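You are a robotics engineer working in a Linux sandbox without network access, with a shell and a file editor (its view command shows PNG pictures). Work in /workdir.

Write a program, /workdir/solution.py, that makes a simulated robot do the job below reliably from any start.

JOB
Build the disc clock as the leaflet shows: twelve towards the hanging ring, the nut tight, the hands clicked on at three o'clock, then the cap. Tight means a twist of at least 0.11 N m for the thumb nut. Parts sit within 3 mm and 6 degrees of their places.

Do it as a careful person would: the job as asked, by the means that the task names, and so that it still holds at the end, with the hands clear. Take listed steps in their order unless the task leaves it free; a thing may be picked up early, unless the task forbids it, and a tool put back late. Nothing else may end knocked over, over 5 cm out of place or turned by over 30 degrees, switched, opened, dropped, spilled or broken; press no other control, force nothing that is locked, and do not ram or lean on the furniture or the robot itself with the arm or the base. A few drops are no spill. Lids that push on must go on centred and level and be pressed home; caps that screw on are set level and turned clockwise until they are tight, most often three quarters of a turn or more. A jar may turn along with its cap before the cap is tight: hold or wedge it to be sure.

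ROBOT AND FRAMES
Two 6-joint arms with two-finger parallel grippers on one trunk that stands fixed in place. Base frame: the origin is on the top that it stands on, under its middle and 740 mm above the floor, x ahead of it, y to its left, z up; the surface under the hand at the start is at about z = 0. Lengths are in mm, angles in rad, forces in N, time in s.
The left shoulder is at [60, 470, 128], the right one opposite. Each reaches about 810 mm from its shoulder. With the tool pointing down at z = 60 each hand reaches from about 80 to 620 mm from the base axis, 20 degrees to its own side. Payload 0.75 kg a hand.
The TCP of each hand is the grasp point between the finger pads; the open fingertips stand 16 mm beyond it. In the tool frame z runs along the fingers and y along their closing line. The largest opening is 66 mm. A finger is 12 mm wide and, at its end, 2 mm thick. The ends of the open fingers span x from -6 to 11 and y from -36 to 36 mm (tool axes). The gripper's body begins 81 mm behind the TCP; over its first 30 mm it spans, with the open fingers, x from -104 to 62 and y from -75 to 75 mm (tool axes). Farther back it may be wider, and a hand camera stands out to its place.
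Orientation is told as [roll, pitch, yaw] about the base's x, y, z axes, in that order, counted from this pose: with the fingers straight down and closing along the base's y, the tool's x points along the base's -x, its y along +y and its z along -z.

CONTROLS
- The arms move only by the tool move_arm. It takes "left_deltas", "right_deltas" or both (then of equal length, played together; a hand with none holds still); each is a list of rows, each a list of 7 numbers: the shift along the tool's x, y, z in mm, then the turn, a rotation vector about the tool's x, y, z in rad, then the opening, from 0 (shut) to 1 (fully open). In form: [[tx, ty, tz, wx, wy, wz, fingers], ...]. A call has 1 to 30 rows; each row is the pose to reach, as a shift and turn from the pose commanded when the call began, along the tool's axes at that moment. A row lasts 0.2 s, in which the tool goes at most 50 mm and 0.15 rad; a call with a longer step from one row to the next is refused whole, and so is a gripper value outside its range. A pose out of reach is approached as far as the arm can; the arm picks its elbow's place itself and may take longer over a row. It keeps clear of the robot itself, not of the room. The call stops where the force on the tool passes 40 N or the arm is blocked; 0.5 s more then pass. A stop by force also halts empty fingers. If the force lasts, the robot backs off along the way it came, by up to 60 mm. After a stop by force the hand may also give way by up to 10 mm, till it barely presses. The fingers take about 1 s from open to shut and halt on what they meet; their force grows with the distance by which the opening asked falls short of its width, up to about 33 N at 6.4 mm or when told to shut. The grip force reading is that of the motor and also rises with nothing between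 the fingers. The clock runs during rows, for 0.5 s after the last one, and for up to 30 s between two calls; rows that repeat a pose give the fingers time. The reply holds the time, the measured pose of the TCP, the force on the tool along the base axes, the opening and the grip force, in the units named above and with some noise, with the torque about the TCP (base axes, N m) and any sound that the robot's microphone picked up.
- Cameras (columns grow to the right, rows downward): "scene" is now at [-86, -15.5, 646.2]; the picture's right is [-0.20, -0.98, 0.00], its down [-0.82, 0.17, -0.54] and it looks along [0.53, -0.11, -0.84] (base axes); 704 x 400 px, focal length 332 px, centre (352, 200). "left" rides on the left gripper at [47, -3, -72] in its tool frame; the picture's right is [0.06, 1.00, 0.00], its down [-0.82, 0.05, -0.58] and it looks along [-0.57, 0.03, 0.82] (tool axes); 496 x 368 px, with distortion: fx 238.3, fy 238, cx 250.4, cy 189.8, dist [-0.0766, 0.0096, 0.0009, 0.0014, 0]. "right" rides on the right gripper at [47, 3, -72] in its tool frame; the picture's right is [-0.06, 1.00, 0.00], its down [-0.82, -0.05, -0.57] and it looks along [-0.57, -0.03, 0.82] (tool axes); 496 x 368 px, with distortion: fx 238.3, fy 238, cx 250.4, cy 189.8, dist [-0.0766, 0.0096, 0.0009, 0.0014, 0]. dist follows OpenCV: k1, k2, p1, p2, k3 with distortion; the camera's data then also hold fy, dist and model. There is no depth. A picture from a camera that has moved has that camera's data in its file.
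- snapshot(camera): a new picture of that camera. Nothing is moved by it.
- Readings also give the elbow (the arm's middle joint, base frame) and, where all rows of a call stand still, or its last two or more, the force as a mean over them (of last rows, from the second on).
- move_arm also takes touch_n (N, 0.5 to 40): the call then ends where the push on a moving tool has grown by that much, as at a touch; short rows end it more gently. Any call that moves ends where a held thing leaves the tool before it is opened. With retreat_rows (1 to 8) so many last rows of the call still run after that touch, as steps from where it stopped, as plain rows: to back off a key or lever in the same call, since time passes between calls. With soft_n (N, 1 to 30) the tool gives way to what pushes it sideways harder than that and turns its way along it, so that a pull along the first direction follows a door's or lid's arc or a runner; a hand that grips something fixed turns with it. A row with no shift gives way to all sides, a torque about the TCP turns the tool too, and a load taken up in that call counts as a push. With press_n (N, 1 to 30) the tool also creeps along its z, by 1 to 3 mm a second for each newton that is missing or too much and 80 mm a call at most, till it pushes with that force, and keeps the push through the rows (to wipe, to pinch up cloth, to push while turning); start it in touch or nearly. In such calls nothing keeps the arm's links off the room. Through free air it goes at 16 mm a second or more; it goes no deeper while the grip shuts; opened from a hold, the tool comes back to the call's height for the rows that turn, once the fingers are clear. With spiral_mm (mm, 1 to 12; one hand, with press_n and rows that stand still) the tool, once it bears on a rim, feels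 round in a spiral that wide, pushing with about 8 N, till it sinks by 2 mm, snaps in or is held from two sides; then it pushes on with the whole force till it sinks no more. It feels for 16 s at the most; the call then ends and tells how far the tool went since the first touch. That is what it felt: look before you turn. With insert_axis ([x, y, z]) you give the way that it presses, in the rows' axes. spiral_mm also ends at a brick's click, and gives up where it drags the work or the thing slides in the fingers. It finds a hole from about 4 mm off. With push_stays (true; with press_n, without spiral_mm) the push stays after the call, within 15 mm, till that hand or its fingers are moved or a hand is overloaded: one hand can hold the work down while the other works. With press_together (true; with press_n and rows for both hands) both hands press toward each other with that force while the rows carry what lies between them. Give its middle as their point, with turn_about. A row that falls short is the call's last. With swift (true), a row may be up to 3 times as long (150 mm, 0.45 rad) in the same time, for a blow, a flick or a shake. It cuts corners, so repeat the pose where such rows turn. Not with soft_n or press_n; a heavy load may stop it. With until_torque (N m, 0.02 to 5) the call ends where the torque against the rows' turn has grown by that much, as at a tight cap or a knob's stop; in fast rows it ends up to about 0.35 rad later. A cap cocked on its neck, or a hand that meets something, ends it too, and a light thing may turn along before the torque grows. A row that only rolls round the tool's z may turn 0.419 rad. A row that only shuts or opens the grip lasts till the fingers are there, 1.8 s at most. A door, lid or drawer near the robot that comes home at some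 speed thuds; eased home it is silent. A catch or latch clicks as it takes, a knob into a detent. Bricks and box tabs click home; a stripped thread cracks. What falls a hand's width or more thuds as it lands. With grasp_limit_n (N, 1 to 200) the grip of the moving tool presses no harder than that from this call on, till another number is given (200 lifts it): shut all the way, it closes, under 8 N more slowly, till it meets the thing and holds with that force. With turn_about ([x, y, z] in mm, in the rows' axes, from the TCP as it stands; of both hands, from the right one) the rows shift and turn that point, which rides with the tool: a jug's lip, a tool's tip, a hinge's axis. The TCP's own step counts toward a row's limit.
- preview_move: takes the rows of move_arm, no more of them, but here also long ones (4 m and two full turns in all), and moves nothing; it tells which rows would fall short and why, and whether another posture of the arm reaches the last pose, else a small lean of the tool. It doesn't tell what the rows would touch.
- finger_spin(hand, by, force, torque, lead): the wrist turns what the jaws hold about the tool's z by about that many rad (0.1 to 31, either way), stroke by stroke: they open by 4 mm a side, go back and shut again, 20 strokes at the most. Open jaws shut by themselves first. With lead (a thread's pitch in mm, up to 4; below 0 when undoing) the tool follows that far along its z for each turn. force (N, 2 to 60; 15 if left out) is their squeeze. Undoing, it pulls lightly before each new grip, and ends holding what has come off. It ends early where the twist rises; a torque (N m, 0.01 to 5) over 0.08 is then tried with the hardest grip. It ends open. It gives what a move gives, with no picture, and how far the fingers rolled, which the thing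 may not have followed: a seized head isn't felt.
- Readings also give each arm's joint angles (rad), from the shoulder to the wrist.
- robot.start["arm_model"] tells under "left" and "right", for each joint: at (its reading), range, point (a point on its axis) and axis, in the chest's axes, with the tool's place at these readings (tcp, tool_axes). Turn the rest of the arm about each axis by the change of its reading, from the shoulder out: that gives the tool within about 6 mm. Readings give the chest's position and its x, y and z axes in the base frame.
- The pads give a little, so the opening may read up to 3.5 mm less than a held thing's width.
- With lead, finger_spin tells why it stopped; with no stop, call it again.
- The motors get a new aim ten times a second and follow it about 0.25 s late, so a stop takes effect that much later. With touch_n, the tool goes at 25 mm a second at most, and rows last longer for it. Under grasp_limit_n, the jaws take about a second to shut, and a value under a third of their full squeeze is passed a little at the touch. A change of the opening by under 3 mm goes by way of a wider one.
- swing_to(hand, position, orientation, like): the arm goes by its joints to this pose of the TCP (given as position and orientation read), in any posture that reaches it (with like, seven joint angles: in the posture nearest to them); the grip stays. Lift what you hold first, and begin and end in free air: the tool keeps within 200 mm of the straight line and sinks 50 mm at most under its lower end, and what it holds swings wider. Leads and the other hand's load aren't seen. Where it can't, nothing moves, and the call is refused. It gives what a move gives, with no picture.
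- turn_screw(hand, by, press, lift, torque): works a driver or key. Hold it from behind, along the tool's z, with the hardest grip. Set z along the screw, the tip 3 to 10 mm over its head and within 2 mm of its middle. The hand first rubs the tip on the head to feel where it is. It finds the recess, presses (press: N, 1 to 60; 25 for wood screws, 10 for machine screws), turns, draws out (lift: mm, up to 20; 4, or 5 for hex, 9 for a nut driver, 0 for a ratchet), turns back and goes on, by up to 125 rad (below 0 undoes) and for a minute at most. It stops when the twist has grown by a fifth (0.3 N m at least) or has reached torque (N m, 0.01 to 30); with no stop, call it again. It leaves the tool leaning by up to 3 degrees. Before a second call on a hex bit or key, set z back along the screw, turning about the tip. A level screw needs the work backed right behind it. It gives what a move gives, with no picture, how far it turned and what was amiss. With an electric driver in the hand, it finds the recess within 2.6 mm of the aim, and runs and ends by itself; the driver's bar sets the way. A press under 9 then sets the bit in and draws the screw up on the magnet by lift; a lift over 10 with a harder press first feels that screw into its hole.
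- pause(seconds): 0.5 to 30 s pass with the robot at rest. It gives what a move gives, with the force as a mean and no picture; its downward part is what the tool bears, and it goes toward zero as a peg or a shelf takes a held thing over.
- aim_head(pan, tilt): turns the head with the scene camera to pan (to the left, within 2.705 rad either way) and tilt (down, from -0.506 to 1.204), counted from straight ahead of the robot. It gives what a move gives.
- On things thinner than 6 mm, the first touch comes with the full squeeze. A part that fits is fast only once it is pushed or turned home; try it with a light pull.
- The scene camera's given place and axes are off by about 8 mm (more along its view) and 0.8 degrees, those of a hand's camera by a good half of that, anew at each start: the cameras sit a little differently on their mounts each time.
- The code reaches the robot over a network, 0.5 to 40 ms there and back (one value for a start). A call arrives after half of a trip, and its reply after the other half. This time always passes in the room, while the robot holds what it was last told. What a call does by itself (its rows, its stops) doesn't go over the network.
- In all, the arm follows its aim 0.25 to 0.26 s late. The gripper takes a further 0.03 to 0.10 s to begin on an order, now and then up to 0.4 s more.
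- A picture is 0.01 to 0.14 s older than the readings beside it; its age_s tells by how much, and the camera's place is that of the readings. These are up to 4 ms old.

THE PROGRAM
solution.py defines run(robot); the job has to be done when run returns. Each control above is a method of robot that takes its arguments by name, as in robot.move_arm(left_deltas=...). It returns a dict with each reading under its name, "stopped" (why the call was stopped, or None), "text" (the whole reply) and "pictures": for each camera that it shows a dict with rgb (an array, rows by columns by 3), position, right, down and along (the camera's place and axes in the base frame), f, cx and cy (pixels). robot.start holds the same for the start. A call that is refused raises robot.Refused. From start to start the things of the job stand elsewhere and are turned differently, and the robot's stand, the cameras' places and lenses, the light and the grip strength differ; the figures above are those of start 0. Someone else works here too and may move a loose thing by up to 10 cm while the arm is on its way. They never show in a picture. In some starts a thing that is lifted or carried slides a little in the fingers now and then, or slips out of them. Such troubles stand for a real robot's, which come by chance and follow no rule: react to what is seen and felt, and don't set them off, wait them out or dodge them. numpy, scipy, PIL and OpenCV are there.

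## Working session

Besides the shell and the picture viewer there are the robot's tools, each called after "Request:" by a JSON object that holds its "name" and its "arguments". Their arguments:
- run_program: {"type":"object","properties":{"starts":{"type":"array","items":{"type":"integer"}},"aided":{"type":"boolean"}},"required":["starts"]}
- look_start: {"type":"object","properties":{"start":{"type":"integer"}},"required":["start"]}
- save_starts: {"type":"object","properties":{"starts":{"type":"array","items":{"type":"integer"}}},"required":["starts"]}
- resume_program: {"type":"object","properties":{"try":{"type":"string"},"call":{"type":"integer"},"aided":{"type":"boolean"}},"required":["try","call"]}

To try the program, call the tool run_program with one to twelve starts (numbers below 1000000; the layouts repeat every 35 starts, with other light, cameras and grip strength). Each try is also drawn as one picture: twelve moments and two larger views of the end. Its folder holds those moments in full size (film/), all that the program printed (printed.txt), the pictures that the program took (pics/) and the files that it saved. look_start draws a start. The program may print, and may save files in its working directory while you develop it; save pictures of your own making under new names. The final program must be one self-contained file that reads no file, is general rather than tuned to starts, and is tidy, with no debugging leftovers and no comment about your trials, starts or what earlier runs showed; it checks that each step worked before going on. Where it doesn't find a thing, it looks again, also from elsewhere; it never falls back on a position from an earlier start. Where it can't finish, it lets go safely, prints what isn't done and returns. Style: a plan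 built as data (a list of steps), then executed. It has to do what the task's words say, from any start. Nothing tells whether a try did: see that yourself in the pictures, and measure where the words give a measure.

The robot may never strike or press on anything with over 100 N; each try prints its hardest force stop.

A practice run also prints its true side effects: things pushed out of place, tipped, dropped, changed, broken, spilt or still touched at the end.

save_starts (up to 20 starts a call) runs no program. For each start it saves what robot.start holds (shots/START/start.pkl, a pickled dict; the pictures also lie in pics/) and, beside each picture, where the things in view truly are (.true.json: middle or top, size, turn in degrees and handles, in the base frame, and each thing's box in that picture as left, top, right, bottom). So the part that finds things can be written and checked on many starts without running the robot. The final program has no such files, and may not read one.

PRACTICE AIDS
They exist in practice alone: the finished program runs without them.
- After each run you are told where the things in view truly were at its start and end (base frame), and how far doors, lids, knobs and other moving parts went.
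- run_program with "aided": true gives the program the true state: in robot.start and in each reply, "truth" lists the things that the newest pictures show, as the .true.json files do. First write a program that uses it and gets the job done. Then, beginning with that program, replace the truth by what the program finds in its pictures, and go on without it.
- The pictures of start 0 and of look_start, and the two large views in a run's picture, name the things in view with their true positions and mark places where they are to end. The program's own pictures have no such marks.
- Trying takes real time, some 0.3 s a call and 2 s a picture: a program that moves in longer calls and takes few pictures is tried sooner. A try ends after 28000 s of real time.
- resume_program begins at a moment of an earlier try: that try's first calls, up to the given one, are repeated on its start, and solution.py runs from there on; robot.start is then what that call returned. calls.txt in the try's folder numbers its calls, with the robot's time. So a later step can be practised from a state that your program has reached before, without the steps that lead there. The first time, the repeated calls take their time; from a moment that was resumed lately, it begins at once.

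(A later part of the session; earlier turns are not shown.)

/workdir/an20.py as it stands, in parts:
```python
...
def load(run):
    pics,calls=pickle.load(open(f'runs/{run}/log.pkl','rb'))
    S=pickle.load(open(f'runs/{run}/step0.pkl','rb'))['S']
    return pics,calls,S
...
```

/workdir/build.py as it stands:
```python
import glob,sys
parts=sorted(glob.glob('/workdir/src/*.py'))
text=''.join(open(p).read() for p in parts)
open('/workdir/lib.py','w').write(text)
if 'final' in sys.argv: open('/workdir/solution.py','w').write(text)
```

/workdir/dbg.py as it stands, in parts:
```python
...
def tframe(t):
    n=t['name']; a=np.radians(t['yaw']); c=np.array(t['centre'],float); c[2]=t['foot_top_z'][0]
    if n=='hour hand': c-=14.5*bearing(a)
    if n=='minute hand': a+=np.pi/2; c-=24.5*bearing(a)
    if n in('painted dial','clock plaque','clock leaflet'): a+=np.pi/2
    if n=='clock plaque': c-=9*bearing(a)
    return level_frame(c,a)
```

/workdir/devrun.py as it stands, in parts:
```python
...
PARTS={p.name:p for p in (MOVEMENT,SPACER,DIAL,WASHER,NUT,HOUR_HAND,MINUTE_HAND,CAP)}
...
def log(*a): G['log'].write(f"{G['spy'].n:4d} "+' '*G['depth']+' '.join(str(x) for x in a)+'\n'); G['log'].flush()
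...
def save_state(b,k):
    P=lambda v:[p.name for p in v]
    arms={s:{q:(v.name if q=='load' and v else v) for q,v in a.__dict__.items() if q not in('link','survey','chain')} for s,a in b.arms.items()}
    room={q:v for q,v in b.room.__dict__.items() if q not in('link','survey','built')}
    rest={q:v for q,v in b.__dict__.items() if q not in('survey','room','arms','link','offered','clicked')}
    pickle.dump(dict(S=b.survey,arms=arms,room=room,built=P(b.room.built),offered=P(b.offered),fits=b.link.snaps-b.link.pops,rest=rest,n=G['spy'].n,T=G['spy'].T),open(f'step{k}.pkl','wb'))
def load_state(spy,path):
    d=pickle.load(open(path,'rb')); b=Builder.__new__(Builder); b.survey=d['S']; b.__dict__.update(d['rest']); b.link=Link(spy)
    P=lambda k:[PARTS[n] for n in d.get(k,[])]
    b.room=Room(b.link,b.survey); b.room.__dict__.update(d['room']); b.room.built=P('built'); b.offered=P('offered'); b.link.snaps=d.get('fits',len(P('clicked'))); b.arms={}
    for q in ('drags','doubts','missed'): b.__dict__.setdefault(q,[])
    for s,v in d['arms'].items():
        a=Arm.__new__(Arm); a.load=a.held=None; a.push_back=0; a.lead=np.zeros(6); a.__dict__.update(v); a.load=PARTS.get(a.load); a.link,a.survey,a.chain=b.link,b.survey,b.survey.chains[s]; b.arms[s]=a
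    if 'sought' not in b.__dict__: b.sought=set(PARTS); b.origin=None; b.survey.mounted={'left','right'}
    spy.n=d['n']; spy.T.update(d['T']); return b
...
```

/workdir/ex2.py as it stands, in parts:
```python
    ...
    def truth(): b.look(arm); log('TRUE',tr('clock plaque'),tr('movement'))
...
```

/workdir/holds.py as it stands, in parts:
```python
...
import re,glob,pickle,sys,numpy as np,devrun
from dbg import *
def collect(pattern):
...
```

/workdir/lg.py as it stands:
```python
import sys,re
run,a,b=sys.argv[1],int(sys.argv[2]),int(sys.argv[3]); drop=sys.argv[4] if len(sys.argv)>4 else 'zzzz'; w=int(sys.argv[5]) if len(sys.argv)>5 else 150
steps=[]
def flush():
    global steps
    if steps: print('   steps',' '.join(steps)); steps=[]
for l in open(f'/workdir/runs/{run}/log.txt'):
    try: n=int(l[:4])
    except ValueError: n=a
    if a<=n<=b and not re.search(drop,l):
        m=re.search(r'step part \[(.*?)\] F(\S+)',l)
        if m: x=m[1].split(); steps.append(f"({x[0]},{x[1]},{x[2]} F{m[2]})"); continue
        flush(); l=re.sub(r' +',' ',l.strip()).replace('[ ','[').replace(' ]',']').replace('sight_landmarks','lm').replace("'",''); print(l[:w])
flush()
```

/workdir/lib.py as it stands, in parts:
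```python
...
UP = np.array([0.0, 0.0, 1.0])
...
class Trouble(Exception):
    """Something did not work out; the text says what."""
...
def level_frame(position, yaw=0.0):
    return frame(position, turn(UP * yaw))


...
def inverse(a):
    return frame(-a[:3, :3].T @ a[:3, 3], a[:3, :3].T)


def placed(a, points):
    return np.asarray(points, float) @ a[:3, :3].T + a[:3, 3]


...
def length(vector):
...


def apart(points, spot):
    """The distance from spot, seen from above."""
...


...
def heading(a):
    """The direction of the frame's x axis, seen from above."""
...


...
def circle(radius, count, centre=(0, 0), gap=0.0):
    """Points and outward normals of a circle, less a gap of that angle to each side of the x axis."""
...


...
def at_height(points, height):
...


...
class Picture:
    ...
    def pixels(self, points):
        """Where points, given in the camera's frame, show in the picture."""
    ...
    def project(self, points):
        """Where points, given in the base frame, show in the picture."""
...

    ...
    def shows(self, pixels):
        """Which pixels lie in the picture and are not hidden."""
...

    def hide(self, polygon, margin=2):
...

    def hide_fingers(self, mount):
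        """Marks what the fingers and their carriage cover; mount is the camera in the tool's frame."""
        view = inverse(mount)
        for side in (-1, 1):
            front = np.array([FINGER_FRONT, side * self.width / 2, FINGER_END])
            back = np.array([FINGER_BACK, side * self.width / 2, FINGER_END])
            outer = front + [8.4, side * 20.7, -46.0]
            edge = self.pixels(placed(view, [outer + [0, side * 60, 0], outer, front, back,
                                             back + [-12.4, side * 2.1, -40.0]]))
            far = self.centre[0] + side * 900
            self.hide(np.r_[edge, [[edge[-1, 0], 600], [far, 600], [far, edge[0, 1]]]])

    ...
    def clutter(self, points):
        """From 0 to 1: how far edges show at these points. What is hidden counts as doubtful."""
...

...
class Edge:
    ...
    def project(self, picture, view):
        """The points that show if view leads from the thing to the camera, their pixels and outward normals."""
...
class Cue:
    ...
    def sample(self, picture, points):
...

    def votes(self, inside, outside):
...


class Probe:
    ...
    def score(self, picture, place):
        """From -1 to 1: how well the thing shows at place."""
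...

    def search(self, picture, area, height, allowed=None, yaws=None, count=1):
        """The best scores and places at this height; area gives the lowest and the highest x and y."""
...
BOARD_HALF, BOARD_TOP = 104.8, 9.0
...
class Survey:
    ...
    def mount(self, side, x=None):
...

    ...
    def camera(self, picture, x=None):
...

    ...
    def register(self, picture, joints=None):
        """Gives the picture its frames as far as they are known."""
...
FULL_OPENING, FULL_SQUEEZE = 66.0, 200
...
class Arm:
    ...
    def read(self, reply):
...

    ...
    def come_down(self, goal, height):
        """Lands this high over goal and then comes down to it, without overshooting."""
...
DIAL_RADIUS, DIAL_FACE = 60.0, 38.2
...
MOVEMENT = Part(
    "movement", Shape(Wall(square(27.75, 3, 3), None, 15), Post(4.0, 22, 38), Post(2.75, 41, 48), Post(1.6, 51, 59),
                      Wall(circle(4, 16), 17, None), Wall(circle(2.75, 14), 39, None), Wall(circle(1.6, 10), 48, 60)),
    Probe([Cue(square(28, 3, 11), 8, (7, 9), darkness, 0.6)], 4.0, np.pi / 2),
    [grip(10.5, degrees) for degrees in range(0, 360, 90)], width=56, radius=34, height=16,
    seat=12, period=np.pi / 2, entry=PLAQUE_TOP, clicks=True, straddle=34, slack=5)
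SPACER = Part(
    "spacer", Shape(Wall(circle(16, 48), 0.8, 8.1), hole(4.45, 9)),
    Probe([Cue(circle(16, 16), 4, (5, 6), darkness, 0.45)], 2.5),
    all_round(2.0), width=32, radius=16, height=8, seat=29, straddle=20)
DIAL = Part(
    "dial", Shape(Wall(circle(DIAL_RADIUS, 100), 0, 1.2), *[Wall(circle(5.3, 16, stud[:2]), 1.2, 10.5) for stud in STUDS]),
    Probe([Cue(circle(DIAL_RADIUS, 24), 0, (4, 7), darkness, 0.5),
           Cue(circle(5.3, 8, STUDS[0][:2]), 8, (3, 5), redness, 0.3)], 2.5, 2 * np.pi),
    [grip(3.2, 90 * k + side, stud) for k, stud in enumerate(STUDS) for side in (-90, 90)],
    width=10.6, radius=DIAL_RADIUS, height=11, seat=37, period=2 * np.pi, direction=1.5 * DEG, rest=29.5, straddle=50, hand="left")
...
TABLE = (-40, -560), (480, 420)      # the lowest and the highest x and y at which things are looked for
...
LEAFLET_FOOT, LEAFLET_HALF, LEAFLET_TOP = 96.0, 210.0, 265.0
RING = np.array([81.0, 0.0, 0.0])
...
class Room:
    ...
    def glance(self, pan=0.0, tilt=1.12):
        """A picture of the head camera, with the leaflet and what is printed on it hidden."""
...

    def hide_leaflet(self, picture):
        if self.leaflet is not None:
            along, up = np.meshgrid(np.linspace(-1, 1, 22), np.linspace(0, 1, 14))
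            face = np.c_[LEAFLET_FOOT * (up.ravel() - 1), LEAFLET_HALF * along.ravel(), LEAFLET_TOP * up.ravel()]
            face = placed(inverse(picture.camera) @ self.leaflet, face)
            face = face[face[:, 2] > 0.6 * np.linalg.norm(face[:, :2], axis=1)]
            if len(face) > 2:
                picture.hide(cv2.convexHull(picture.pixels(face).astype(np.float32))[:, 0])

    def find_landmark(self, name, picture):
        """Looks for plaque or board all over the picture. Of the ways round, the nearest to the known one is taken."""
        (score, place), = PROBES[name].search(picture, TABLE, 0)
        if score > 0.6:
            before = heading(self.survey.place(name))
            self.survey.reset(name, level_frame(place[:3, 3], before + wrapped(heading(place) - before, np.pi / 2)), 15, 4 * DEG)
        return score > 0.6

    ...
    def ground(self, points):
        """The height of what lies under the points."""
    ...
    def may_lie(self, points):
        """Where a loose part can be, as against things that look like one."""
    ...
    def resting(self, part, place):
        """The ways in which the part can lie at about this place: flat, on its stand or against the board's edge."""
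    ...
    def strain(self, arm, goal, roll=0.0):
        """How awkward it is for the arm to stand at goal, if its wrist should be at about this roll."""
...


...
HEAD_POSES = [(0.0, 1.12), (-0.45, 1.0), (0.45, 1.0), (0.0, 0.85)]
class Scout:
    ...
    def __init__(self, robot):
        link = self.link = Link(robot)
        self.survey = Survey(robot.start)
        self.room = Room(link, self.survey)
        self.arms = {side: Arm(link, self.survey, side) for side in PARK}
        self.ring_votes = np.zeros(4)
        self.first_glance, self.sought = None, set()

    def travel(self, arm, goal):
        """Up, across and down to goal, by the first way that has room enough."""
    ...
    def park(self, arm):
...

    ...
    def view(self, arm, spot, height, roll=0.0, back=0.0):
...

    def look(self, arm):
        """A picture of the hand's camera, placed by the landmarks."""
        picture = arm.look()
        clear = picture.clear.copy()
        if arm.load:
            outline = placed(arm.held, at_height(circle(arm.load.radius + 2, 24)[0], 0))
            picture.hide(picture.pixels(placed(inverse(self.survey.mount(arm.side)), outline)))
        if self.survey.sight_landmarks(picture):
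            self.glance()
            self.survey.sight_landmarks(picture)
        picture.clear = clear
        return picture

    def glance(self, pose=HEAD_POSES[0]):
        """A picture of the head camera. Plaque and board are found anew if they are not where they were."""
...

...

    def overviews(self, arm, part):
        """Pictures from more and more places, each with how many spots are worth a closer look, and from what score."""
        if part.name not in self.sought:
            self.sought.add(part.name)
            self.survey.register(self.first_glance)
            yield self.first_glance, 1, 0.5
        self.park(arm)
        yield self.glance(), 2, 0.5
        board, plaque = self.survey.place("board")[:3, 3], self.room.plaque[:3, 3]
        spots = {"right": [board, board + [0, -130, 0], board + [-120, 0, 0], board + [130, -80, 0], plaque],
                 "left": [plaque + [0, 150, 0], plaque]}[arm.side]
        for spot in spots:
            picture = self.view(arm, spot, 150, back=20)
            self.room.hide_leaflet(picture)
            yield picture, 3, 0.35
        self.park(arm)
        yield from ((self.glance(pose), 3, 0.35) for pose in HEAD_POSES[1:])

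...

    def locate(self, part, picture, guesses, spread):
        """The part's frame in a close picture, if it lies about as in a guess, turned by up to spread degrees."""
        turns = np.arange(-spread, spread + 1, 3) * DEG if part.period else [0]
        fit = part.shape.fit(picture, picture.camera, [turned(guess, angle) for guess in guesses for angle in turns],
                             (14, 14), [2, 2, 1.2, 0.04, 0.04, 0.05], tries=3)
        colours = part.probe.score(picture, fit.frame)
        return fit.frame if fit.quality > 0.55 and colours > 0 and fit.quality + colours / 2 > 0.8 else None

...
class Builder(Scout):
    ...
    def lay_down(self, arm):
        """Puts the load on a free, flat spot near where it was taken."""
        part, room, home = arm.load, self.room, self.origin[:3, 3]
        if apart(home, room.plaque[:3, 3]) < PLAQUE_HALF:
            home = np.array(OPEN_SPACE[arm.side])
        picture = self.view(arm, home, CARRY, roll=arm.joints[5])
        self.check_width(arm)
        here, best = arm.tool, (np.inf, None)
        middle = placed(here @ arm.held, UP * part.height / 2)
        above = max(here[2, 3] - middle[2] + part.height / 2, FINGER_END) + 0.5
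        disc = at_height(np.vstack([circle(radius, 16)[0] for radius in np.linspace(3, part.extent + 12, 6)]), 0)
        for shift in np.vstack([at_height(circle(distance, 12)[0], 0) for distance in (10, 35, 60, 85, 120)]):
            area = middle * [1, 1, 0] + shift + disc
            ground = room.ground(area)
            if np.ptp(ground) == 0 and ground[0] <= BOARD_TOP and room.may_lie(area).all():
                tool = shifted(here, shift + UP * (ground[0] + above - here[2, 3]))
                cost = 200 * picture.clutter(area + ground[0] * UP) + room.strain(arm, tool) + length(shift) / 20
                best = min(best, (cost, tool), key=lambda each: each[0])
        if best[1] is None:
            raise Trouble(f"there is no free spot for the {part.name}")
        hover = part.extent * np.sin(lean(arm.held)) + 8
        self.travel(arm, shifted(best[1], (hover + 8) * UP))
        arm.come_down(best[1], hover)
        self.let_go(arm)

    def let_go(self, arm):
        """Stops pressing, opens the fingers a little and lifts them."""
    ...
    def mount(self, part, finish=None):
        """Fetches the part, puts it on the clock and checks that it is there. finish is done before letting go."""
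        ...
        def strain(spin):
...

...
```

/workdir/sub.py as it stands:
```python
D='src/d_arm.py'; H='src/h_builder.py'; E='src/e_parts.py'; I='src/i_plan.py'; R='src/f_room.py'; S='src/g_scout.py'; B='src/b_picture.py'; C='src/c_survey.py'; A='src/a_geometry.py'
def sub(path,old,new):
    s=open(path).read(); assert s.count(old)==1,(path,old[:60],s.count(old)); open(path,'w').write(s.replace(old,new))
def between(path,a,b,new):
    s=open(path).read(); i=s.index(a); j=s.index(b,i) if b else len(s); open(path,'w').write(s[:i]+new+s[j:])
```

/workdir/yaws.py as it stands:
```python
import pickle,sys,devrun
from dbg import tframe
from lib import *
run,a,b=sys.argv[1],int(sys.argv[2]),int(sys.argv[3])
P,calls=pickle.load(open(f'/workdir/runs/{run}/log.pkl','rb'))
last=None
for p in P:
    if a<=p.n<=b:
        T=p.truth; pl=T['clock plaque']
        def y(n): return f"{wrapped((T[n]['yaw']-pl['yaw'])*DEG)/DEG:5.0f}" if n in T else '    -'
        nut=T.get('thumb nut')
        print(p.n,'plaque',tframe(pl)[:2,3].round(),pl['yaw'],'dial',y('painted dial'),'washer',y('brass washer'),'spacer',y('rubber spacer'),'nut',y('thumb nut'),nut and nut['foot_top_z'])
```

View /workdir/tmp/a.png

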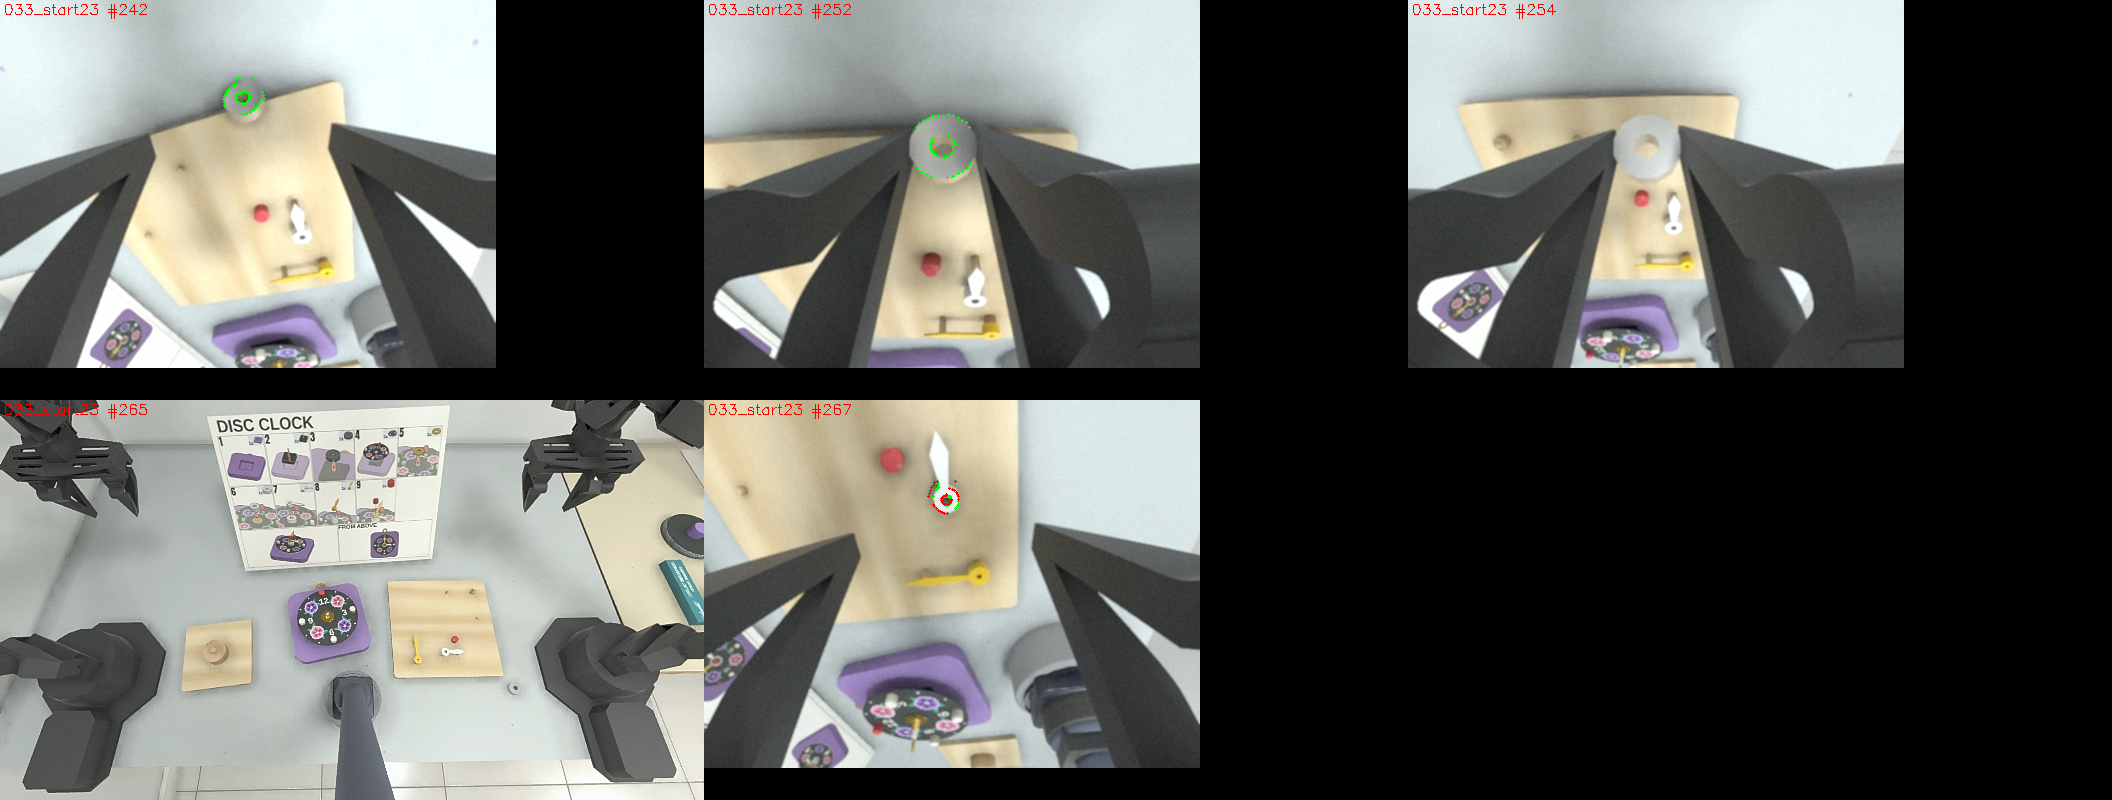

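```bash
cd /workdir && cat > tp.py <<'EOF'
import sys,pickle,numpy as np,devrun,lib
from lib import *
from devrun import PARTS
devrun.log=lambda *a:None
run,name,x,y,z,a,b=sys.argv[1],sys.argv[2],*map(float,sys.argv[3:8]); part=PARTS[name]
for p in pickle.load(open(f'runs/{run}/log.pkl','rb'))[0]:
    if a<=p.n<=b and p.shows(p.project(np.array([[x,y,z+5]])))[0] and placed(inverse(p.camera),[x,y,z])[2]>0:
        p.rgb=p.rgb.astype('f4'); s=np.array([x,y])
        (sc,f),=part.probe.search(p,(s-20,s+20),4.5)
        print(p.n,p.name,round(sc,2),f[:2,3],[round(float(c.votes(*(c.sample(p,placed(f,sd)) for sd in c.sides)).mean()),2) for c in part.probe.cues],'dist',round(length(p.camera[:3,3]-f[:3,3])))
EOF
python3 tp.py 033_start23 nut 19 -308 0 264 331; python3 lg.py 033_start23 264 331 'lm #|fit #|travel|locate' 150 | grep -E "\] .*\] " | head -20
```

```text
265 scene 0.47 [  14. -304.] [-0.06, 1.0] dist 712
268 scene 0.48 [  15.5 -305.5] [-0.03, 1.0] dist 713
274 right 0.37 [  30.5 -292. ] [0.14, 0.71] dist 212
279 scene 0.48 [  14. -304.] [-0.05, 1.0] dist 712
281 right 0.38 [  21.5 -310. ] [-0.25, 1.0] dist 237
291 right 0.43 [  32. -292.] [0.17, 0.8] dist 211
295 right 0.39 [  32. -295.] [0.08, 0.86] dist 195
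308 scene 0.47 [  14.  -305.5] [-0.05, 1.0] dist 705
265 lm #265 scene {board: 167, plaque: 138} pl [158.5 46.5 0.] y11.1 t0.0 <[158.2 47.1 0.] y12 t0>
267 lm #267 right {board: 73} MISSING [plaque] pl [158.5 46.5 0.] y11.1 t0.0 <[158.2 47.1 0.] y12 t0>
268 lm #268 scene {board: 121, plaque: 134} pl [158. 46.5 0.] y11.3 t0.0 <[158.2 47.1 0.] y12 t0>
268 lm #267 right {board: 73} MISSING [plaque] pl [158. 46.5 0.] y11.3 t0.0 <[158.2 47.1 0.] y12 t0>
270 lm #270 right {plaque: 77} pl [159.3 44.8 0.] y11.5 t0.0 <[158.2 47.1 0.] y12 t0>
272 lm #272 right {board: 96, plaque: 39} pl [159.7 44.9 0.] y11.5 t0.0 <[158.2 47.1 0.] y12 t0>
272 search #272 0.73[84. -179.] 0.56[122. 86.] 0.54[90. -209.]
274 lm #274 right {board: 105} pl [159.7 45.1 0.] y11.5 t0.0 <[158.2 47.1 0.] y12 t0>
276 lm #276 right {plaque: 73} pl [159.6 45. 0.] y11.5 t0.0 <[158.2 47.1 0.] y12 t0>
278 lm #278 right {board: 84} MISSING [plaque] pl [159.6 45. 0.] y11.5 t0.0 <[158.2 47.1 0.] y12 t0>
279 lm #279 scene {board: 121, plaque: 136} pl [158.1 46.5 0.] y11.3 t0.0 <[158.2 47.1 0.] y12 t0>
279 lm #278 right {board: 84} MISSING [plaque] pl [158.1 46.5 0.] y11.3 t0.0 <[158.2 47.1 0.] y12 t0>
281 lm #281 right {board: 82, plaque: 23} pl [161.1 49.3 0.] y8.8 t0.0 <[158.2 47.1 0.] y12 t0>
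281 search #281 0.49[226. 74.] 0.42[194. 103.] 0.41[226. 94.]
283 lm #283 right {plaque: 59} pl [160.3 45.6 0.] y11.4 t0.0 <[158.2 47.1 0.] y12 t0>
285 lm #285 right {plaque: 72} pl [160.3 45.4 0.] y11.4 t0.0 <[158.2 47.1 0.] y12 t0>
287 lm #287 right {plaque: 65} pl [160.3 45.4 0.] y11.4 t0.0 <[158.2 47.1 0.] y12 t0>
289 lm #289 right {board: 31} pl [160.2 45.3 0.] y11.4 t0.0 <[158.2 47.1 0.] y12 t0>
289 search #289 0.56[96. -188.] 0.50[138. 86.] 0.49[84. -210.]
291 lm #291 right {board: 99} pl [160.1 45.2 0.] y11.4 t0.0 <[158.2 47.1 0.] y12 t0>
```

```bash
cd /workdir && python3 - <<'EOF'
from sub import *
sub(B,'''    def hide_fingers(self''','''    def hide_body(self, points):
        """Marks what a convex thing with these points, given in the base frame, covers."""
        points = placed(inverse(self.camera), points)
        points = points[points[:, 2] > 0.6 * np.linalg.norm(points[:, :2], axis=1)]
        if len(points) > 2:
            self.hide(cv2.convexHull(self.pixels(points).astype(np.float32))[:, 0])

    def hide_fingers(self''')
between(R,"    def hide_leaflet(","    def find_landmark(",'''    def hide_leaflet(self, picture):
        if self.leaflet is not None:
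            along, up = (grid.ravel() for grid in np.meshgrid(np.linspace(-1, 1, 22), np.linspace(0, 1, 14)))
            face = np.c_[LEAFLET_FOOT * (up - 1), LEAFLET_HALF * along, LEAFLET_TOP * up]
            picture.hide_body(placed(self.leaflet, face))

    def hide_work(self, picture):
        """Hides the dial or the movement, once it is on the plaque."""
        if self.built:
            radius, height = (DIAL_RADIUS, DIAL_FACE) if DIAL in self.built else (MOVEMENT.radius + 4, SPACER.seat)
            picture.hide_body(placed(self.plaque, at_height(circle(radius, 24)[0], height)))

''')
sub(S,'''            outline = placed(arm.held, at_height(circle(arm.load.radius + 2, 24)[0], 0))
            picture.hide(picture.pixels(placed(inverse(self.survey.mount(arm.side)), outline)))
''','''            picture.hide_body(placed(picture.tool @ arm.held, at_height(circle(arm.load.radius + 2, 24)[0], 0)))
        self.room.hide_work(picture)
''')
between(S,"    def overviews(","    def locate(",'''    def candidates(self, arm, part, allowed):
        """Where the part may be: where it was laid down, then what pictures from more and more places suggest."""
        def search(picture, area, height, count, least):
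            found = part.probe.search(picture, area, height, allowed, count=count)
            return [place for score, place in found if score > least]

        def on_table(picture, count, least):
            self.room.hide_leaflet(picture)
            self.room.hide_work(picture)
            return search(picture, TABLE, part.rest or BOARD_TOP / 2, count, least)

        if part in self.laid:
            yield self.laid.pop(part)
        if part.name not in self.sought:
            self.sought.add(part.name)
            self.survey.register(self.first_glance)
            yield from on_table(self.first_glance, 1, 0.5)
        self.park(arm)
        yield from on_table(self.glance(), 3, 0.42)
        board, plaque = self.survey.place("board")[:3, 3], self.room.plaque[:3, 3]
        yield from search(self.view(arm, plaque, 140, back=20), (plaque[:2] - 80, plaque[:2] + 80),
                          self.room.ground(placed(self.room.plaque, RING / 2)), 3, 0.45)
        spots = {"right": [board, board + [0, -130, 0], board + [-120, 0, 0], board + [130, -80, 0]],
                 "left": [plaque + [0, 150, 0], plaque + [120, 250, 0]]}
        for spot in spots[arm.side]:
            yield from on_table(self.view(arm, spot, 150, back=20), 3, 0.35)
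        self.park(arm)
        for pose in HEAD_POSES[1:]:
            yield from on_table(self.glance(pose), 3, 0.35)

    def find(self, arm, part):
        """Returns the part's frame and the close picture that shows it. A spot is looked at from two sides at most."""
        def looks(points):
            return sum(apart(points, spot) < 15 for spot in refuted)

        def allowed(points):
            free = self.room.may_lie(points) | (part is DIAL)
            return free & (apart(points, arm.chain.shoulder) < 590) & (looks(points) < 2)

        arm.opening, refuted = FULL_OPENING, []
        for rough in self.candidates(arm, part, allowed):
            spot = rough[:3, 3]
            picture = self.view(arm, spot, max(100, self.room.ground(spot) + 90, 60 + 1.3 * part.radius),
                                roll=2.0 * looks(spot), back=part.radius // 30 * 8)
            (score, near), = part.probe.search(picture, (spot[:2] - 30, spot[:2] + 30), spot[2], allowed)
            for start in [near] * (score > 0.35) + [rough]:
                place = self.locate(part, picture, self.room.resting(part, start), 12)
                if place is not None and (part is not DIAL or part.probe.score(picture, place) > 0.62):
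                    return place, picture
            refuted.append(spot)
        raise Trouble(f"the {part.name} is not to be found")

''')
sub(S,'''        self.first_glance, self.sought = None, set()
''','''        self.first_glance, self.sought = None, set()
        self.laid = {}               # where parts were laid down
''')
sub(H,'''                cost = 200 * picture.clutter(area + ground[0] * UP) + room.strain(arm, tool) + length(shift) / 20
''','''                cost = 200 * picture.clutter(area + ground[0] * UP) + room.strain(arm, tool)
                cost += length(shift) / 20 + 4 * (ground[0] == 0)
''')
sub(H,'''        arm.come_down(best[1], hover)
''','''        arm.come_down(best[1], hover)
        lying = best[1] @ arm.held
        self.laid[part] = level_frame(lying[:3, 3], heading(lying))
''')
EOF
sed -i "s/    for s,v in d\['arms'\].items():/    b.laid={}\n&/; s/if q not in('survey','room','arms','link','offered','clicked')/if q not in('survey','room','arms','link','offered','clicked','laid')/" devrun.py; python3 build.py
```

```text
(no output)
```

Request:
{"name": "resume_program", "arguments": {"try": "030_start23", "call": 220, "aided": true}}

```text
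start 23: the program ran to its end; ended at 930 s after 314 calls; force stops 0; side effects: none; picture: runs/034_start23/film.png
truly, at the start (base frame, mm): clock plaque middle [167.0, 51.0, 10.0], turned -78.0 degrees; rubber spacer middle [131.0, -75.0, 12.0], turned -31.0 degrees; painted dial middle [94.0, 262.0, 35.0], turned -58.0 degrees; brass washer middle [223.0, -260.0, 18.0], turned -90.0 degrees; clock movement middle [319.0, -317.0, 31.0], turned -9.0 degrees; thumb nut middle [104.0, -294.0, 12.0], turned -170.0 degrees; hour hand middle [88.0, -194.0, 21.0], turned -90.0 degrees; minute hand middle [97.0, -125.0, 21.0], turned -90.0 degrees; centre cap middle [116.0, -205.0, 15.0], turned 18.0 degrees; clock leaflet middle [394.0, 30.0, 133.0], turned -86.0 degrees; clock parts board middle [148.0, -185.0, 12.0], turned -90.0 degrees; dial rest middle [94.0, 262.0, 18.0], turned -83.0 degrees; brush box middle [220.0, -723.0, 10.0], turned 1.0 degrees
truly, at the end (base frame, mm): clock plaque middle [159.0, 22.0, 10.0], turned -87.0 degrees; painted dial middle [151.0, 22.0, 42.0], turned -89.0 degrees; thumb nut middle [150.0, 22.0, 44.0], turned -57.0 degrees; hour hand middle [151.0, 8.0, 55.0], turned -87.0 degrees; minute hand middle [174.0, 23.0, 64.0], turned -87.0 degrees; centre cap middle [150.0, 22.0, 75.0], turned 66.0 degrees; clock parts board middle [148.0, -187.0, 12.0], turned -90.0 degrees; dial rest middle [94.0, 262.0, 18.0], turned -83.0 degrees; clock leaflet middle [394.0, 30.0, 133.0], turned -86.0 degrees
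OK 10@220 11@297 12@424 13@426 14@460 15@491 16@533 end@534 [] snaps 5 pops 1
['242:the nut does not sit straight in the fingers'] real 910 cpu 12
```

```bash
cd /workdir; python3 lg.py 034_start23 270 426 'lm #|fit #|travel|search|push 0|grip 34|push 4|roll -' 130 | head -90
```

```text
277 land [0. -0.2 -1.1] part [0.1 0.3 75.8] F-0.4 T0.01 w22.6
278 grip 0 (16,) part [-0.1 -0.5 75.] F-0.4 T0.00 w22.6
278 lower > nut
   steps (-0.,-0.1,74.6 F0.1) (-0.3,0.7,72.8 F0.5) (-0.1,1.,70.5 F1.1) (-0.1,0.8,68.8 F1.0) (0.1,0.7,65.7 F1.6) (-0.1,0.9,63.5 F1.3) (-0.1,0.7,60.8 F1.3) (-0.4,0.6,57.5 F0.9) (-0.3,0.1,55.4 F0.9) (-0.3,0.1,52.7 F1.4) (-0.3,-0.,49.7 F0.8) (-0.5,-0.1,47.2 F5.3)
292 roll 4.83 tip [0.1 -4.6 47.3] F5.5 T0.05 w22.6 J5 2.342 lag 0.45
294 grip 33.6 tip [-0.5 -5. 47.3] F-0.5 T0.01 w33.7
295 go err [-0. -2. -1.8] tip [-0.5 -7.1 63.5] F-1.8 T0.01 w33.7
297 lm #297 right {board: 56, plaque: 87} pl [158.6 43.2 0.] y10.6 t0.0 <[157.2 44.3 0.] y11 t0>
297 inspect nut [-0.3 1. 8.9] y0.0 t0.3 <[157. 45. 46.] y51 t0> <[157.2 44.3 0.] y11 t0>
297 ===== 11 screw the nut tight
300 lm #300 right {plaque: 51} pl [158.2 43.2 0.] y10.5 t0.0 <[157.2 44.3 0.] y11 t0>
302 land [-0.3 -1.6 -3.] tip [-0.7 -1.8 56.] F-0.5 T-0.01 w38.9
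305 come_down err [-0.8 -1.1 0.3] tip [-1.2 -1.4 45.3] F-0.7 T-0.03 w38.9
306 grip 0 (16,) tip [-1.1 -1.2 45.4] F-0.1 T-0.01 w22.6
308 roll 4.68 tip [-0.2 -3.4 44.] F8.0 T0.07 w22.6 J5 2.341 lag 0.52
312 lm #312 right {plaque: 41} pl [157.4 40.4 0.] y9.6 t0.0 <[156.1 41.4 0.] y10 t0>
313 go err [0.2 -0.6 -2.2] tip [-0.3 -1. 42.8] F-0.3 T0.06 w34.8
314 grip 0 (16,) tip [-1. -0.9 43.3] F-0.0 T0.02 w22.9
316 roll 4.68 tip [-0.6 -2.7 42.] F4.3 T0.09 w22.6 J5 2.345 lag 0.32
320 lm #320 right {plaque: 41} pl [156.2 37.2 0.] y8.9 t0.0 <[155.1 38.4 0.] y10 t0>
321 go err [-0.4 -0.6 -1.3] tip [-0.8 -1. 43.7] F-0.1 T0.07 w34.8
322 grip 0 (16,) tip [-1.3 -1.8 43.9] F-0.1 T0.04 w22.9
324 roll 4.68 tip [0.2 -6.1 42.1] F8.5 T0.12 w22.9 J5 2.337 lag 0.67
328 lm #328 right {plaque: 40} pl [155.5 32.6 0.] y7.5 t0.0 <[154.1 33.7 0.] y8 t0>
329 go err [-0.9 -0. -2.] tip [-1.4 -0.4 43.] F-0.2 T0.03 w34.8
330 grip 0 (16,) tip [-1.6 -0.1 43.1] F-0.0 T0.03 w22.9
332 roll 4.68 tip [-0.9 -2.1 42.] F5.6 T0.06 w22.6 J5 2.337 lag 0.76
336 lm #336 right {plaque: 48} pl [154.1 31.1 0.] y7.0 t0.0 <[153.1 31.7 0.] y8 t0>
337 go err [0.8 0.1 -1.7] tip [0.3 -0.2 43.3] F-0.1 T0.03 w34.8
338 grip 0 (16,) tip [0.3 -0.3 43.6] F-0.1 T0.06 w22.9
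340 roll 4.68 tip [-0.3 -0.8 42.4] F5.1 T0.05 w22.6 J5 2.337 lag 0.72
344 lm #344 right {plaque: 49} pl [154.1 29.4 0.] y6.9 t0.0 <[153.1 30.7 0.] y8 t0>
345 go err [0.2 0.5 -1.6] tip [-0.2 0.1 43.4] F-0.3 T0.05 w34.8
346 grip 0 (16,) tip [-0.1 -0.1 43.4] F-0.2 T0.02 w22.9
348 roll 4.68 tip [-0.5 -1.2 41.9] F3.8 T0.07 w22.6 J5 2.341 lag 0.51
352 lm #352 right {plaque: 49} pl [153.6 27.5 0.] y6.7 t0.0 <[152.1 27.9 0.] y7 t0>
353 go err [0.2 -0.7 -1.5] tip [-0.2 -1.1 43.5] F-0.6 T0.05 w34.8
354 grip 0 (16,) tip [-0.1 -1.2 43.7] F-0.2 T0.01 w22.9
356 !! stopped in row 20 (right hand): the torque grew by the amount asked; the commanded pose is now the measured one
356 roll 4.68 tip [0.2 -2.7 42.1] F-0.2 T-0.11 w22.6 J5 2.330 lag 0.00
357 grip 33.6 tip [0.6 -2.8 42.2] F0.0 T-0.04 w33.7
358 go err [0.1 -0.7 -2.9] tip [0.7 -3.6 57.3] F-2.0 T-0.08 w33.7
361 lm #361 right {plaque: 41} pl [153.6 25.6 0.] y6.4 t0.0 <[153.1 25.9 0.] y7 t0>
364 land [0.2 -1.2 -1.7] tip [-0.9 2.1 55.3] F-0.6 T0.03 w38.9
367 come_down err [-0. -1. 0.2] tip [-1.2 2.2 43.2] F-0.6 T0.04 w38.9
368 grip 0 (200,) tip [-0.9 3.7 43.3] F0.0 T-0.01 w22.9
368 twist_nut >
369 push 6 tip [-1.1 3.7 43.2] F8.0 T0.00 w22.9
370 roll 0.04 tip [-0.9 3.6 43.] F7.6 T0.06 w22.6 J5 -0.443 lag 0.61
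371 roll 0.04 tip [-0.9 3.4 42.9] F7.2 T0.03 w22.6 J5 -0.398 lag 0.61
372 roll 0.04 tip [-0.7 3.3 42.6] F7.5 T0.10 w22.6 J5 -0.356 lag 0.82
373 roll 0.04 tip [-0.5 3.1 42.5] F7.2 T0.08 w22.6 J5 -0.309 lag 0.70
374 roll 0.04 tip [-0.3 3.1 42.4] F7.0 T0.10 w22.6 J5 -0.261 lag 0.49
375 roll 0.04 tip [0.2 3.1 42.2] F6.9 T0.08 w22.6 J5 -0.219 lag 0.69
376 roll 0.04 tip [0.3 3. 42.1] F6.8 T0.18 w22.6 J5 -0.179 lag 0.98
377 roll 0.04 tip [0.5 2.8 42.1] F7.2 T0.18 w22.6 J5 -0.132 lag 0.89
378 roll 0.04 tip [0.5 2.6 41.9] F6.3 T0.14 w22.6 J5 -0.090 lag 1.04
379 roll 0.04 tip [0.7 2.5 41.8] F9.3 T0.17 w22.6 J5 -0.038 lag 0.61
380 roll 0.04 tip [0.4 1.8 41.4] F7.1 T0.21 w22.6 J5 0.008 lag 0.57
381 roll 0.04 tip [0.5 1.8 41.3] F7.4 T0.15 w22.9 J5 0.048 lag 0.84
382 roll 0.04 tip [0.6 1.7 41.1] F7.3 T0.16 w22.9 J5 0.096 lag 0.71
383 roll 0.04 tip [0.6 1.6 40.9] F6.8 T0.16 w22.9 J5 0.136 lag 0.96
384 roll 0.04 tip [1. 1.6 40.9] F7.1 T0.15 w22.9 J5 0.186 lag 0.70
385 roll 0.04 tip [1.1 1.5 40.7] F7.2 T0.14 w22.9 J5 0.230 lag 0.73
386 roll 0.04 tip [1.2 1.4 40.5] F6.0 T0.10 w22.9 J5 0.282 lag 0.35
387 roll 0.04 tip [1.5 1.4 40.] F5.9 T0.02 w22.9 J5 0.328 lag 0.31
388 roll 0.04 tip [1.4 1.3 39.9] F6.4 T0.10 w22.6 J5 0.366 lag 0.67
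389 roll 0.04 tip [1.3 1. 39.9] F7.6 T0.08 w22.6 J5 0.410 lag 0.73
393 lm #393 right {plaque: 48} pl [152.8 23.4 0.] y5.8 t0.0 <[152. 24.1 0.] y6 t0>
394 go err [-0.7 0.2 0.1] tip [-1.1 -0. 45.1] F-0.3 T0.07 w34.8
395 grip 0 (16,) tip [-1.5 -0.5 45.2] F-0.1 T0.02 w23.3
397 !! stopped in row 3 (right hand): the torque grew by the amount asked; the commanded pose is now the measured one
397 roll 4.68 tip [-1.8 -0.9 44.4] F-0.3 T-0.06 w22.9 J5 -2.048 lag 0.00
398 grip 33.9 tip [-2.2 -0.9 44.4] F-0.3 T-0.04 w33.7
399 go err [0.2 -1.5 -2.6] tip [-2. -2.5 59.8] F-1.9 T-0.06 w33.7
401 lm #401 right {plaque: 47} pl [153. 23.4 0.] y2.3 t0.0 <[152. 23.5 0.] y3 t0>
403 land [-0.5 -1. -2.3] tip [-1.6 2.3 54.7] F0.4 T-0.03 w38.9
406 come_down err [-0.4 -0.5 -0.3] tip [-1.5 2.7 42.7] F-0.2 T-0.02 w38.9
407 grip 0 (200,) tip [-1.1 2.9 42.7] F-0.3 T-0.08 w22.6
407 twist_nut >
408 push 6 tip [-1.3 2.9 42.6] F10.6 T-0.05 w22.6
409 roll 0.04 tip [-1.2 3. 42.3] F9.8 T0.16 w22.6 J5 -0.450 lag 0.86
410 roll 0.04 tip [-0.9 2.5 41.9] F10.1 T0.15 w22.6 J5 -0.405 lag 0.88
411 roll 0.04 tip [-0.8 2.4 41.7] F9.1 T0.12 w22.9 J5 -0.362 lag 0.97
412 roll 0.04 tip [-0.7 2.5 41.3] F10.4 T0.14 w22.9 J5 -0.316 lag 0.94
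413 roll 0.04 tip [-0.4 2.5 40.8] F9.2 T0.12 w22.9 J5 -0.272 lag 0.98
414 roll 0.04 tip [-0.5 2.4 40.7] F7.5 T0.12 w22.9 J5 -0.225 lag 0.88
415 roll 0.04 tip [-0.3 2.1 40.5] F6.5 T0.12 w22.9 J5 -0.182 lag 0.99
416 roll 0.04 tip [-0.1 1.6 39.9] F7.2 T0.06 w22.9 J5 -0.129 lag 0.51
417 roll 0.04 tip [-0.1 1.2 39.8] F7.1 T0.09 w22.9 J5 -0.094 lag 1.11
```

```bash
cd /workdir && python3 lg.py 034_start23 418 534 'fit #|travel|search|push 0|lm #|check_hold|locate|come_down|go err' 130 | head -70; python3 yaws.py 034_start23 297 430
```

```text
418 roll 0.04 tip [-0.2 0.8 39.7] F7.3 T0.04 w22.6 J5 -0.040 lag 0.60
419 roll 0.04 tip [-0.1 0.6 39.6] F9.0 T0.12 w22.6 J5 0.001 lag 0.82
420 roll 0.04 tip [-0.1 0.7 39.6] F9.6 T0.24 w22.6 J5 0.043 lag 0.97
421 roll 0.04 tip [-0.1 0.7 39.6] F10.1 T0.28 w22.6 J5 0.088 lag 0.97
423 grip 33.6 tip [0.5 1.7 40.1] F-0.2 T0.03 w33.7
424 ===== 12 see that the dial has stayed straight
426 lm #426 right {plaque: 79} pl [153. 23.1 0.] y2.3 t0.0 <[152. 23.5 0.] y3 t0>
426 inspect dial [0.7 -0.1 -0.3] y-3.4 t0.1 <[152. 24. 37.] y1 t0> <[152. 23.5 0.] y3 t0>
426 ===== 13 click the hour hand on at three
428 lm #428 right {board: 72, plaque: 26} pl [152.6 23. 0.] y2.3 t0.0 <[152. 23.5 0.] y3 t0>
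428 pick_up > hour hand
430 lm #430 right {board: 27} pl [152.6 23.1 0.] y2.3 t0.0 <[152. 23.5 0.] y3 t0>
432 land [0.6 -1.2 -1.5] tip [87.3 -179.5 30.4] F0.0 T0.05 w29.6
436 grip 0 tip [86.8 -178.5 19.9] F-0.3 T0.00 w14.1
438 put_on > hour hand
440 lm #440 right {plaque: 46} pl [152.6 23. 0.] y2.2 t0.0 <[152. 23.5 0.] y3 t0>
443 land [0.1 -0.5 -0.4] part [0.2 0.1 76.6] F-0.1 T0.01 w14.1
443 lower > hour hand
   steps (0.4,0.8,76.5 F1.0) (-0.1,-0.6,71.9 F-0.2) (0.2,1.,70. F1.4) (-0.1,-1.4,65.4 F0.4) (-0.3,-0.7,63.1 F0.6) (-0.1,0.6,62.5 F1.3) (-0.1,0.7,61.1 F1.8) (0.2,1.2,59.9 F8.0)
453 wiggle [0.2 1.2 59.9] (1.5,) part [-2. -1.9 55.7] F1.3 T0.03 w14.1
   steps (-2.,-1.3,55.4 F1.3) (-2.,-0.9,53.9 F2.1)
456 !! heard: snap
   steps (-1.8,-0.3,51.5 F3.0)
457 grip 25.1 tip [-2.3 2.2 52.] F1.8 T0.03 w25.2
460 lm #460 right {plaque: 69} pl [150.9 22.5 0.] y2.1 t0.0 <[150. 23.5 0.] y3 t0>
460 inspect hour hand [0.5 -0.2 2.4] y0.5 t0.8 <[150.2 23.5 51.] y-87 t0> <[150. 23.5 0.] y3 t0>
460 ===== 14 click the minute hand on at twelve
462 lm #462 right {board: 47, plaque: 22} pl [150.8 22.4 0.] y2.1 t0.0 <[150. 23.5 0.] y3 t0>
462 pick_up > minute hand
464 lm #464 right {board: 31} pl [150.8 22.4 0.] y2.1 t0.0 <[150. 23.5 0.] y3 t0>
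466 land [-0.7 -0.9 0.8] tip [74.6 -127.2 31.8] F0.4 T0.04 w30.0
471 grip 0 tip [74.4 -127.6 19.] F0.0 T0.00 w14.1
473 put_on > minute hand
475 lm #475 right {plaque: 44} pl [150.8 22.4 0.] y2.1 t0.0 <[150. 23.5 0.] y3 t0>
478 land [0.6 -0.8 -2.9] part [0.7 -0.3 74.1] F-0.3 T-0.02 w14.1
478 lower > minute hand
   steps (0.3,-0.9,72.7 F-0.5) (0.2,-0.2,71.6 F0.4) (0.4,0.4,70.1 F1.6) (0.5,0.4,67.6 F1.8) (0.4,0.8,65.3 F1.8) (0.1,0.6,62.8 F1.8) (0.5,0.5,60.4 F2.1)
486 !! heard: snap
486 push 3 part [0.1 -0.1 59.4] F3.6 T0.03 w14.1
488 grip 25.1 tip [2.9 -0.8 62.1] F-0.4 T0.01 w25.2
491 lm #491 right {plaque: 72} pl [150.7 21.3 0.] y2.2 t0.0 <[150. 22.5 0.] y3 t0>
491 inspect minute hand [0.3 0. 0.9] y0.1 t0.9 <[149.5 22.7 60.] y3 t0> <[150. 22.5 0.] y3 t0>
491 ===== 15 press the cap on
493 lm #493 right {board: 80, plaque: 51} pl [150.8 21.3 0.] y2.2 t0.0 <[150. 22.5 0.] y3 t0>
493 pick_up > cap
495 lm #495 right {board: 45} pl [150.8 21.3 0.] y2.2 t0.0 <[150. 22.5 0.] y3 t0>
498 land [0.7 -1.5 -1.9] tip [118.2 -207.3 24.8] F0.5 T-0.03 w27.4
502 grip 0 tip [119.3 -205.5 11.5] F-0.2 T0.03 w11.8
504 put_on > cap
506 lm #506 right {plaque: 53} pl [150.8 21.3 0.] y2.2 t0.0 <[150. 22.5 0.] y3 t0>
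509 land [-0.5 -0.5 -0.3] part [-0.4 0. 76.7] F0.1 T-0.01 w11.8
509 lower > cap
   steps (-0.4,0.8,76.4 F0.3) (-0.7,0.9,73.7 F0.9) (-0.5,0.8,70.8 F1.3) (-0.3,1.3,70.3 F5.4)
514 push 3 part [0.3 0.6 68.5] F0.8 T-0.03 w11.8
515 push 5 part [0.3 0.1 67.6] F5.8 T0.01 w11.8
516 !! heard: snap, pop
516 push 7 part [0.4 -0.3 66.6] F8.0 T0.01 w11.8
518 grip 22.8 tip [1.1 4.1 71.8] F-0.4 T-0.03 w22.9
521 lm #521 right {plaque: 77} pl [151.1 21. 0.] y2.2 t0.0 <[150. 22.5 0.] y3 t0>
521 inspect cap [-0.2 -0.4 0.] y0.0 t0.8 <[150. 22. 69.] y66 t0> <[150. 22.5 0.] y3 t0>
521 press_on > dial
524 land [0. -0.6 -0.2] tip [2.1 1.6 85.8] F0.2 T-0.02 w50.0
528 push 3 tip [2.7 1. 38.2] F2.5 T0.05 w50.0
529 !! heard: snap
529 push 5 tip [2.7 1.2 38.3] F6.8 T-0.11 w50.3
533 lm #533 right {plaque: 80} pl [151. 20.9 0.] y2.3 t0.0 <[150. 21.5 0.] y3 t0>
533 inspect cap [-0.5 -0.4 1.2] y-0.0 t0.8 <[150. 22. 69.] y66 t0> <[150. 21.5 0.] y3 t0>
533 ===== 16 take the hands clear
297 plaque [157.  44.] -79.0 dial     2 washer    47 spacer   133 nut   130 [46.0, 55.0]
300 plaque [157.  44.] -79.0 dial     2 washer    47 spacer   133 nut   130 [46.0, 55.0]
312 plaque [156.  41.] -80.0 dial     2 washer    47 spacer   134 nut  -137 [45.0, 54.0]
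320 plaque [155.  38.] -80.0 dial     2 washer    47 spacer   134 nut   -47 [44.0, 53.0]
328 plaque [154.  34.] -82.0 dial     2 washer    48 spacer   136 nut    46 [44.0, 53.0]
336 plaque [153.  32.] -82.0 dial     2 washer    47 spacer   136 nut   137 [43.0, 52.0]
344 plaque [153.  31.] -82.0 dial     2 washer    47 spacer   136 nut  -133 [42.0, 51.0]
352 plaque [152.  28.] -83.0 dial     2 washer    48 spacer   137 nut   -43 [41.0, 50.0]
361 plaque [153.  26.] -83.0 dial     2 washer    47 spacer   137 nut    48 [40.0, 49.0]
393 plaque [152.  24.] -84.0 dial    -1 washer    43 spacer   138 nut    33 [40.0, 49.0]
401 plaque [152.  24.] -87.0 dial    -1 washer    42 spacer   141 nut    32 [40.0, 49.0]
426 plaque [152.  24.] -87.0 dial    -2 washer    41 spacer   141 nut    30 [40.0, 49.0]
428 plaque [152.  24.] -87.0 dial    -2 washer    41 spacer   141 nut    30 [40.0, 49.0]
430 plaque [152.  24.] -87.0 dial    -2 washer    41 spacer   141 nut    30 [40.0, 49.0]
```

```bash
cd /workdir && cat > tw.py <<'EOF'
import sys,pickle,numpy as np,devrun,re
from dbg import *
for run in sys.argv[1:]:
    P,C=pickle.load(open(f'runs/{run}/log.pkl','rb')); C={n:(k,a,r) for n,k,a,r in C}
    L=open(f'runs/{run}/log.txt').read().split('\n')
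    dr=[-float(re.search(r' T(\S+)',l)[1]) for l in L if re.search(r'roll -[1-9]',l)]
    fw=[float(re.search(r' T(\S+)',l)[1]) for l in L if re.search(r'roll 4',l) and 'lag 0.00' not in l]
    print(run,'back',np.round(np.mean(dr),3),'fwd',np.round(np.mean(fw),3))
    for i,l in enumerate(L):
        if 'twist_nut >' in l:
            n=int(l[:4]); T=[]; Z=[]
            for m in L[i+2:]:
                if 'roll 0.0' in m: T.append(float(re.search(r' T(\S+)',m)[1])); Z.append(re.search(r'(\S+) *\] F',m)[1])
                elif '!!' not in m: break
            def nut(p): return (heading(tframe(p.truth['thumb nut']))-heading(tframe(p.truth['clock plaque'])))/np.pi*180
            a=[p for p in P if p.n<=n][-1]; b=[p for p in P if p.n>n][0]
            print('  ',n,'grip',C[n][2]['right_grasp_force'],C[n+2][2]['right_grasp_force'],'z',Z[0],Z[-1],'nut',round((nut(b)-nut(a)+180)%360-180),'of',round(len(T)*2.58),' '.join(f'{t*100:.0f}' for t in T))
EOF
sed -i 's/^from dbg import \*/from dbg import *\nfrom lib import heading/' tw.py; python3 tw.py 034_start23 030_start1 030_start26 030_start4 030_start31
```

```text
034_start23 back 0.037 fwd 0.073
   368 grip 22.1 21.9 z 43. 39.9 nut -15 of 52 6 3 10 8 10 8 18 18 14 17 21 15 16 16 15 14 10 2 10 8
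   407 grip 22.0 22.4 z 42.3 39.6 nut -2 of 34 16 15 12 14 12 12 12 6 9 4 12 24 28
030_start1 back 0.06 fwd 0.077
   334 grip 29.8 30.2 z 40.7 40.4 nut -50 of 52 6 3 3 7 7 4 7 6 9 8 9 9 5 6 6 8 8 5 7 6
   416 grip 29.9 30.0 z 41. 39.8 nut -7 of 21 9 9 8 7 12 24 27 30
030_start26 back 0.042 fwd 0.073
   311 grip 32.8 33.4 z 39.9 39.6 nut -7 of 21 12 17 16 15 17 25 23 23
030_start4 back 0.037 fwd 0.07
   316 grip 24.9 24.9 z 41.7 40.1 nut -18 of 28 10 9 13 10 17 18 18 20 23 17 22
030_start31 back 0.017 fwd 0.061
   266 grip 32.7 33.0 z 41.7 41.3 nut -51 of 52 5 6 7 6 6 6 8 7 6 4 8 5 5 11 9 5 5 6 10 5
   354 grip 32.6 32.8 z 41. 39.5 nut -10 of 31 13 14 12 17 13 8 10 15 19 21 23 30
```

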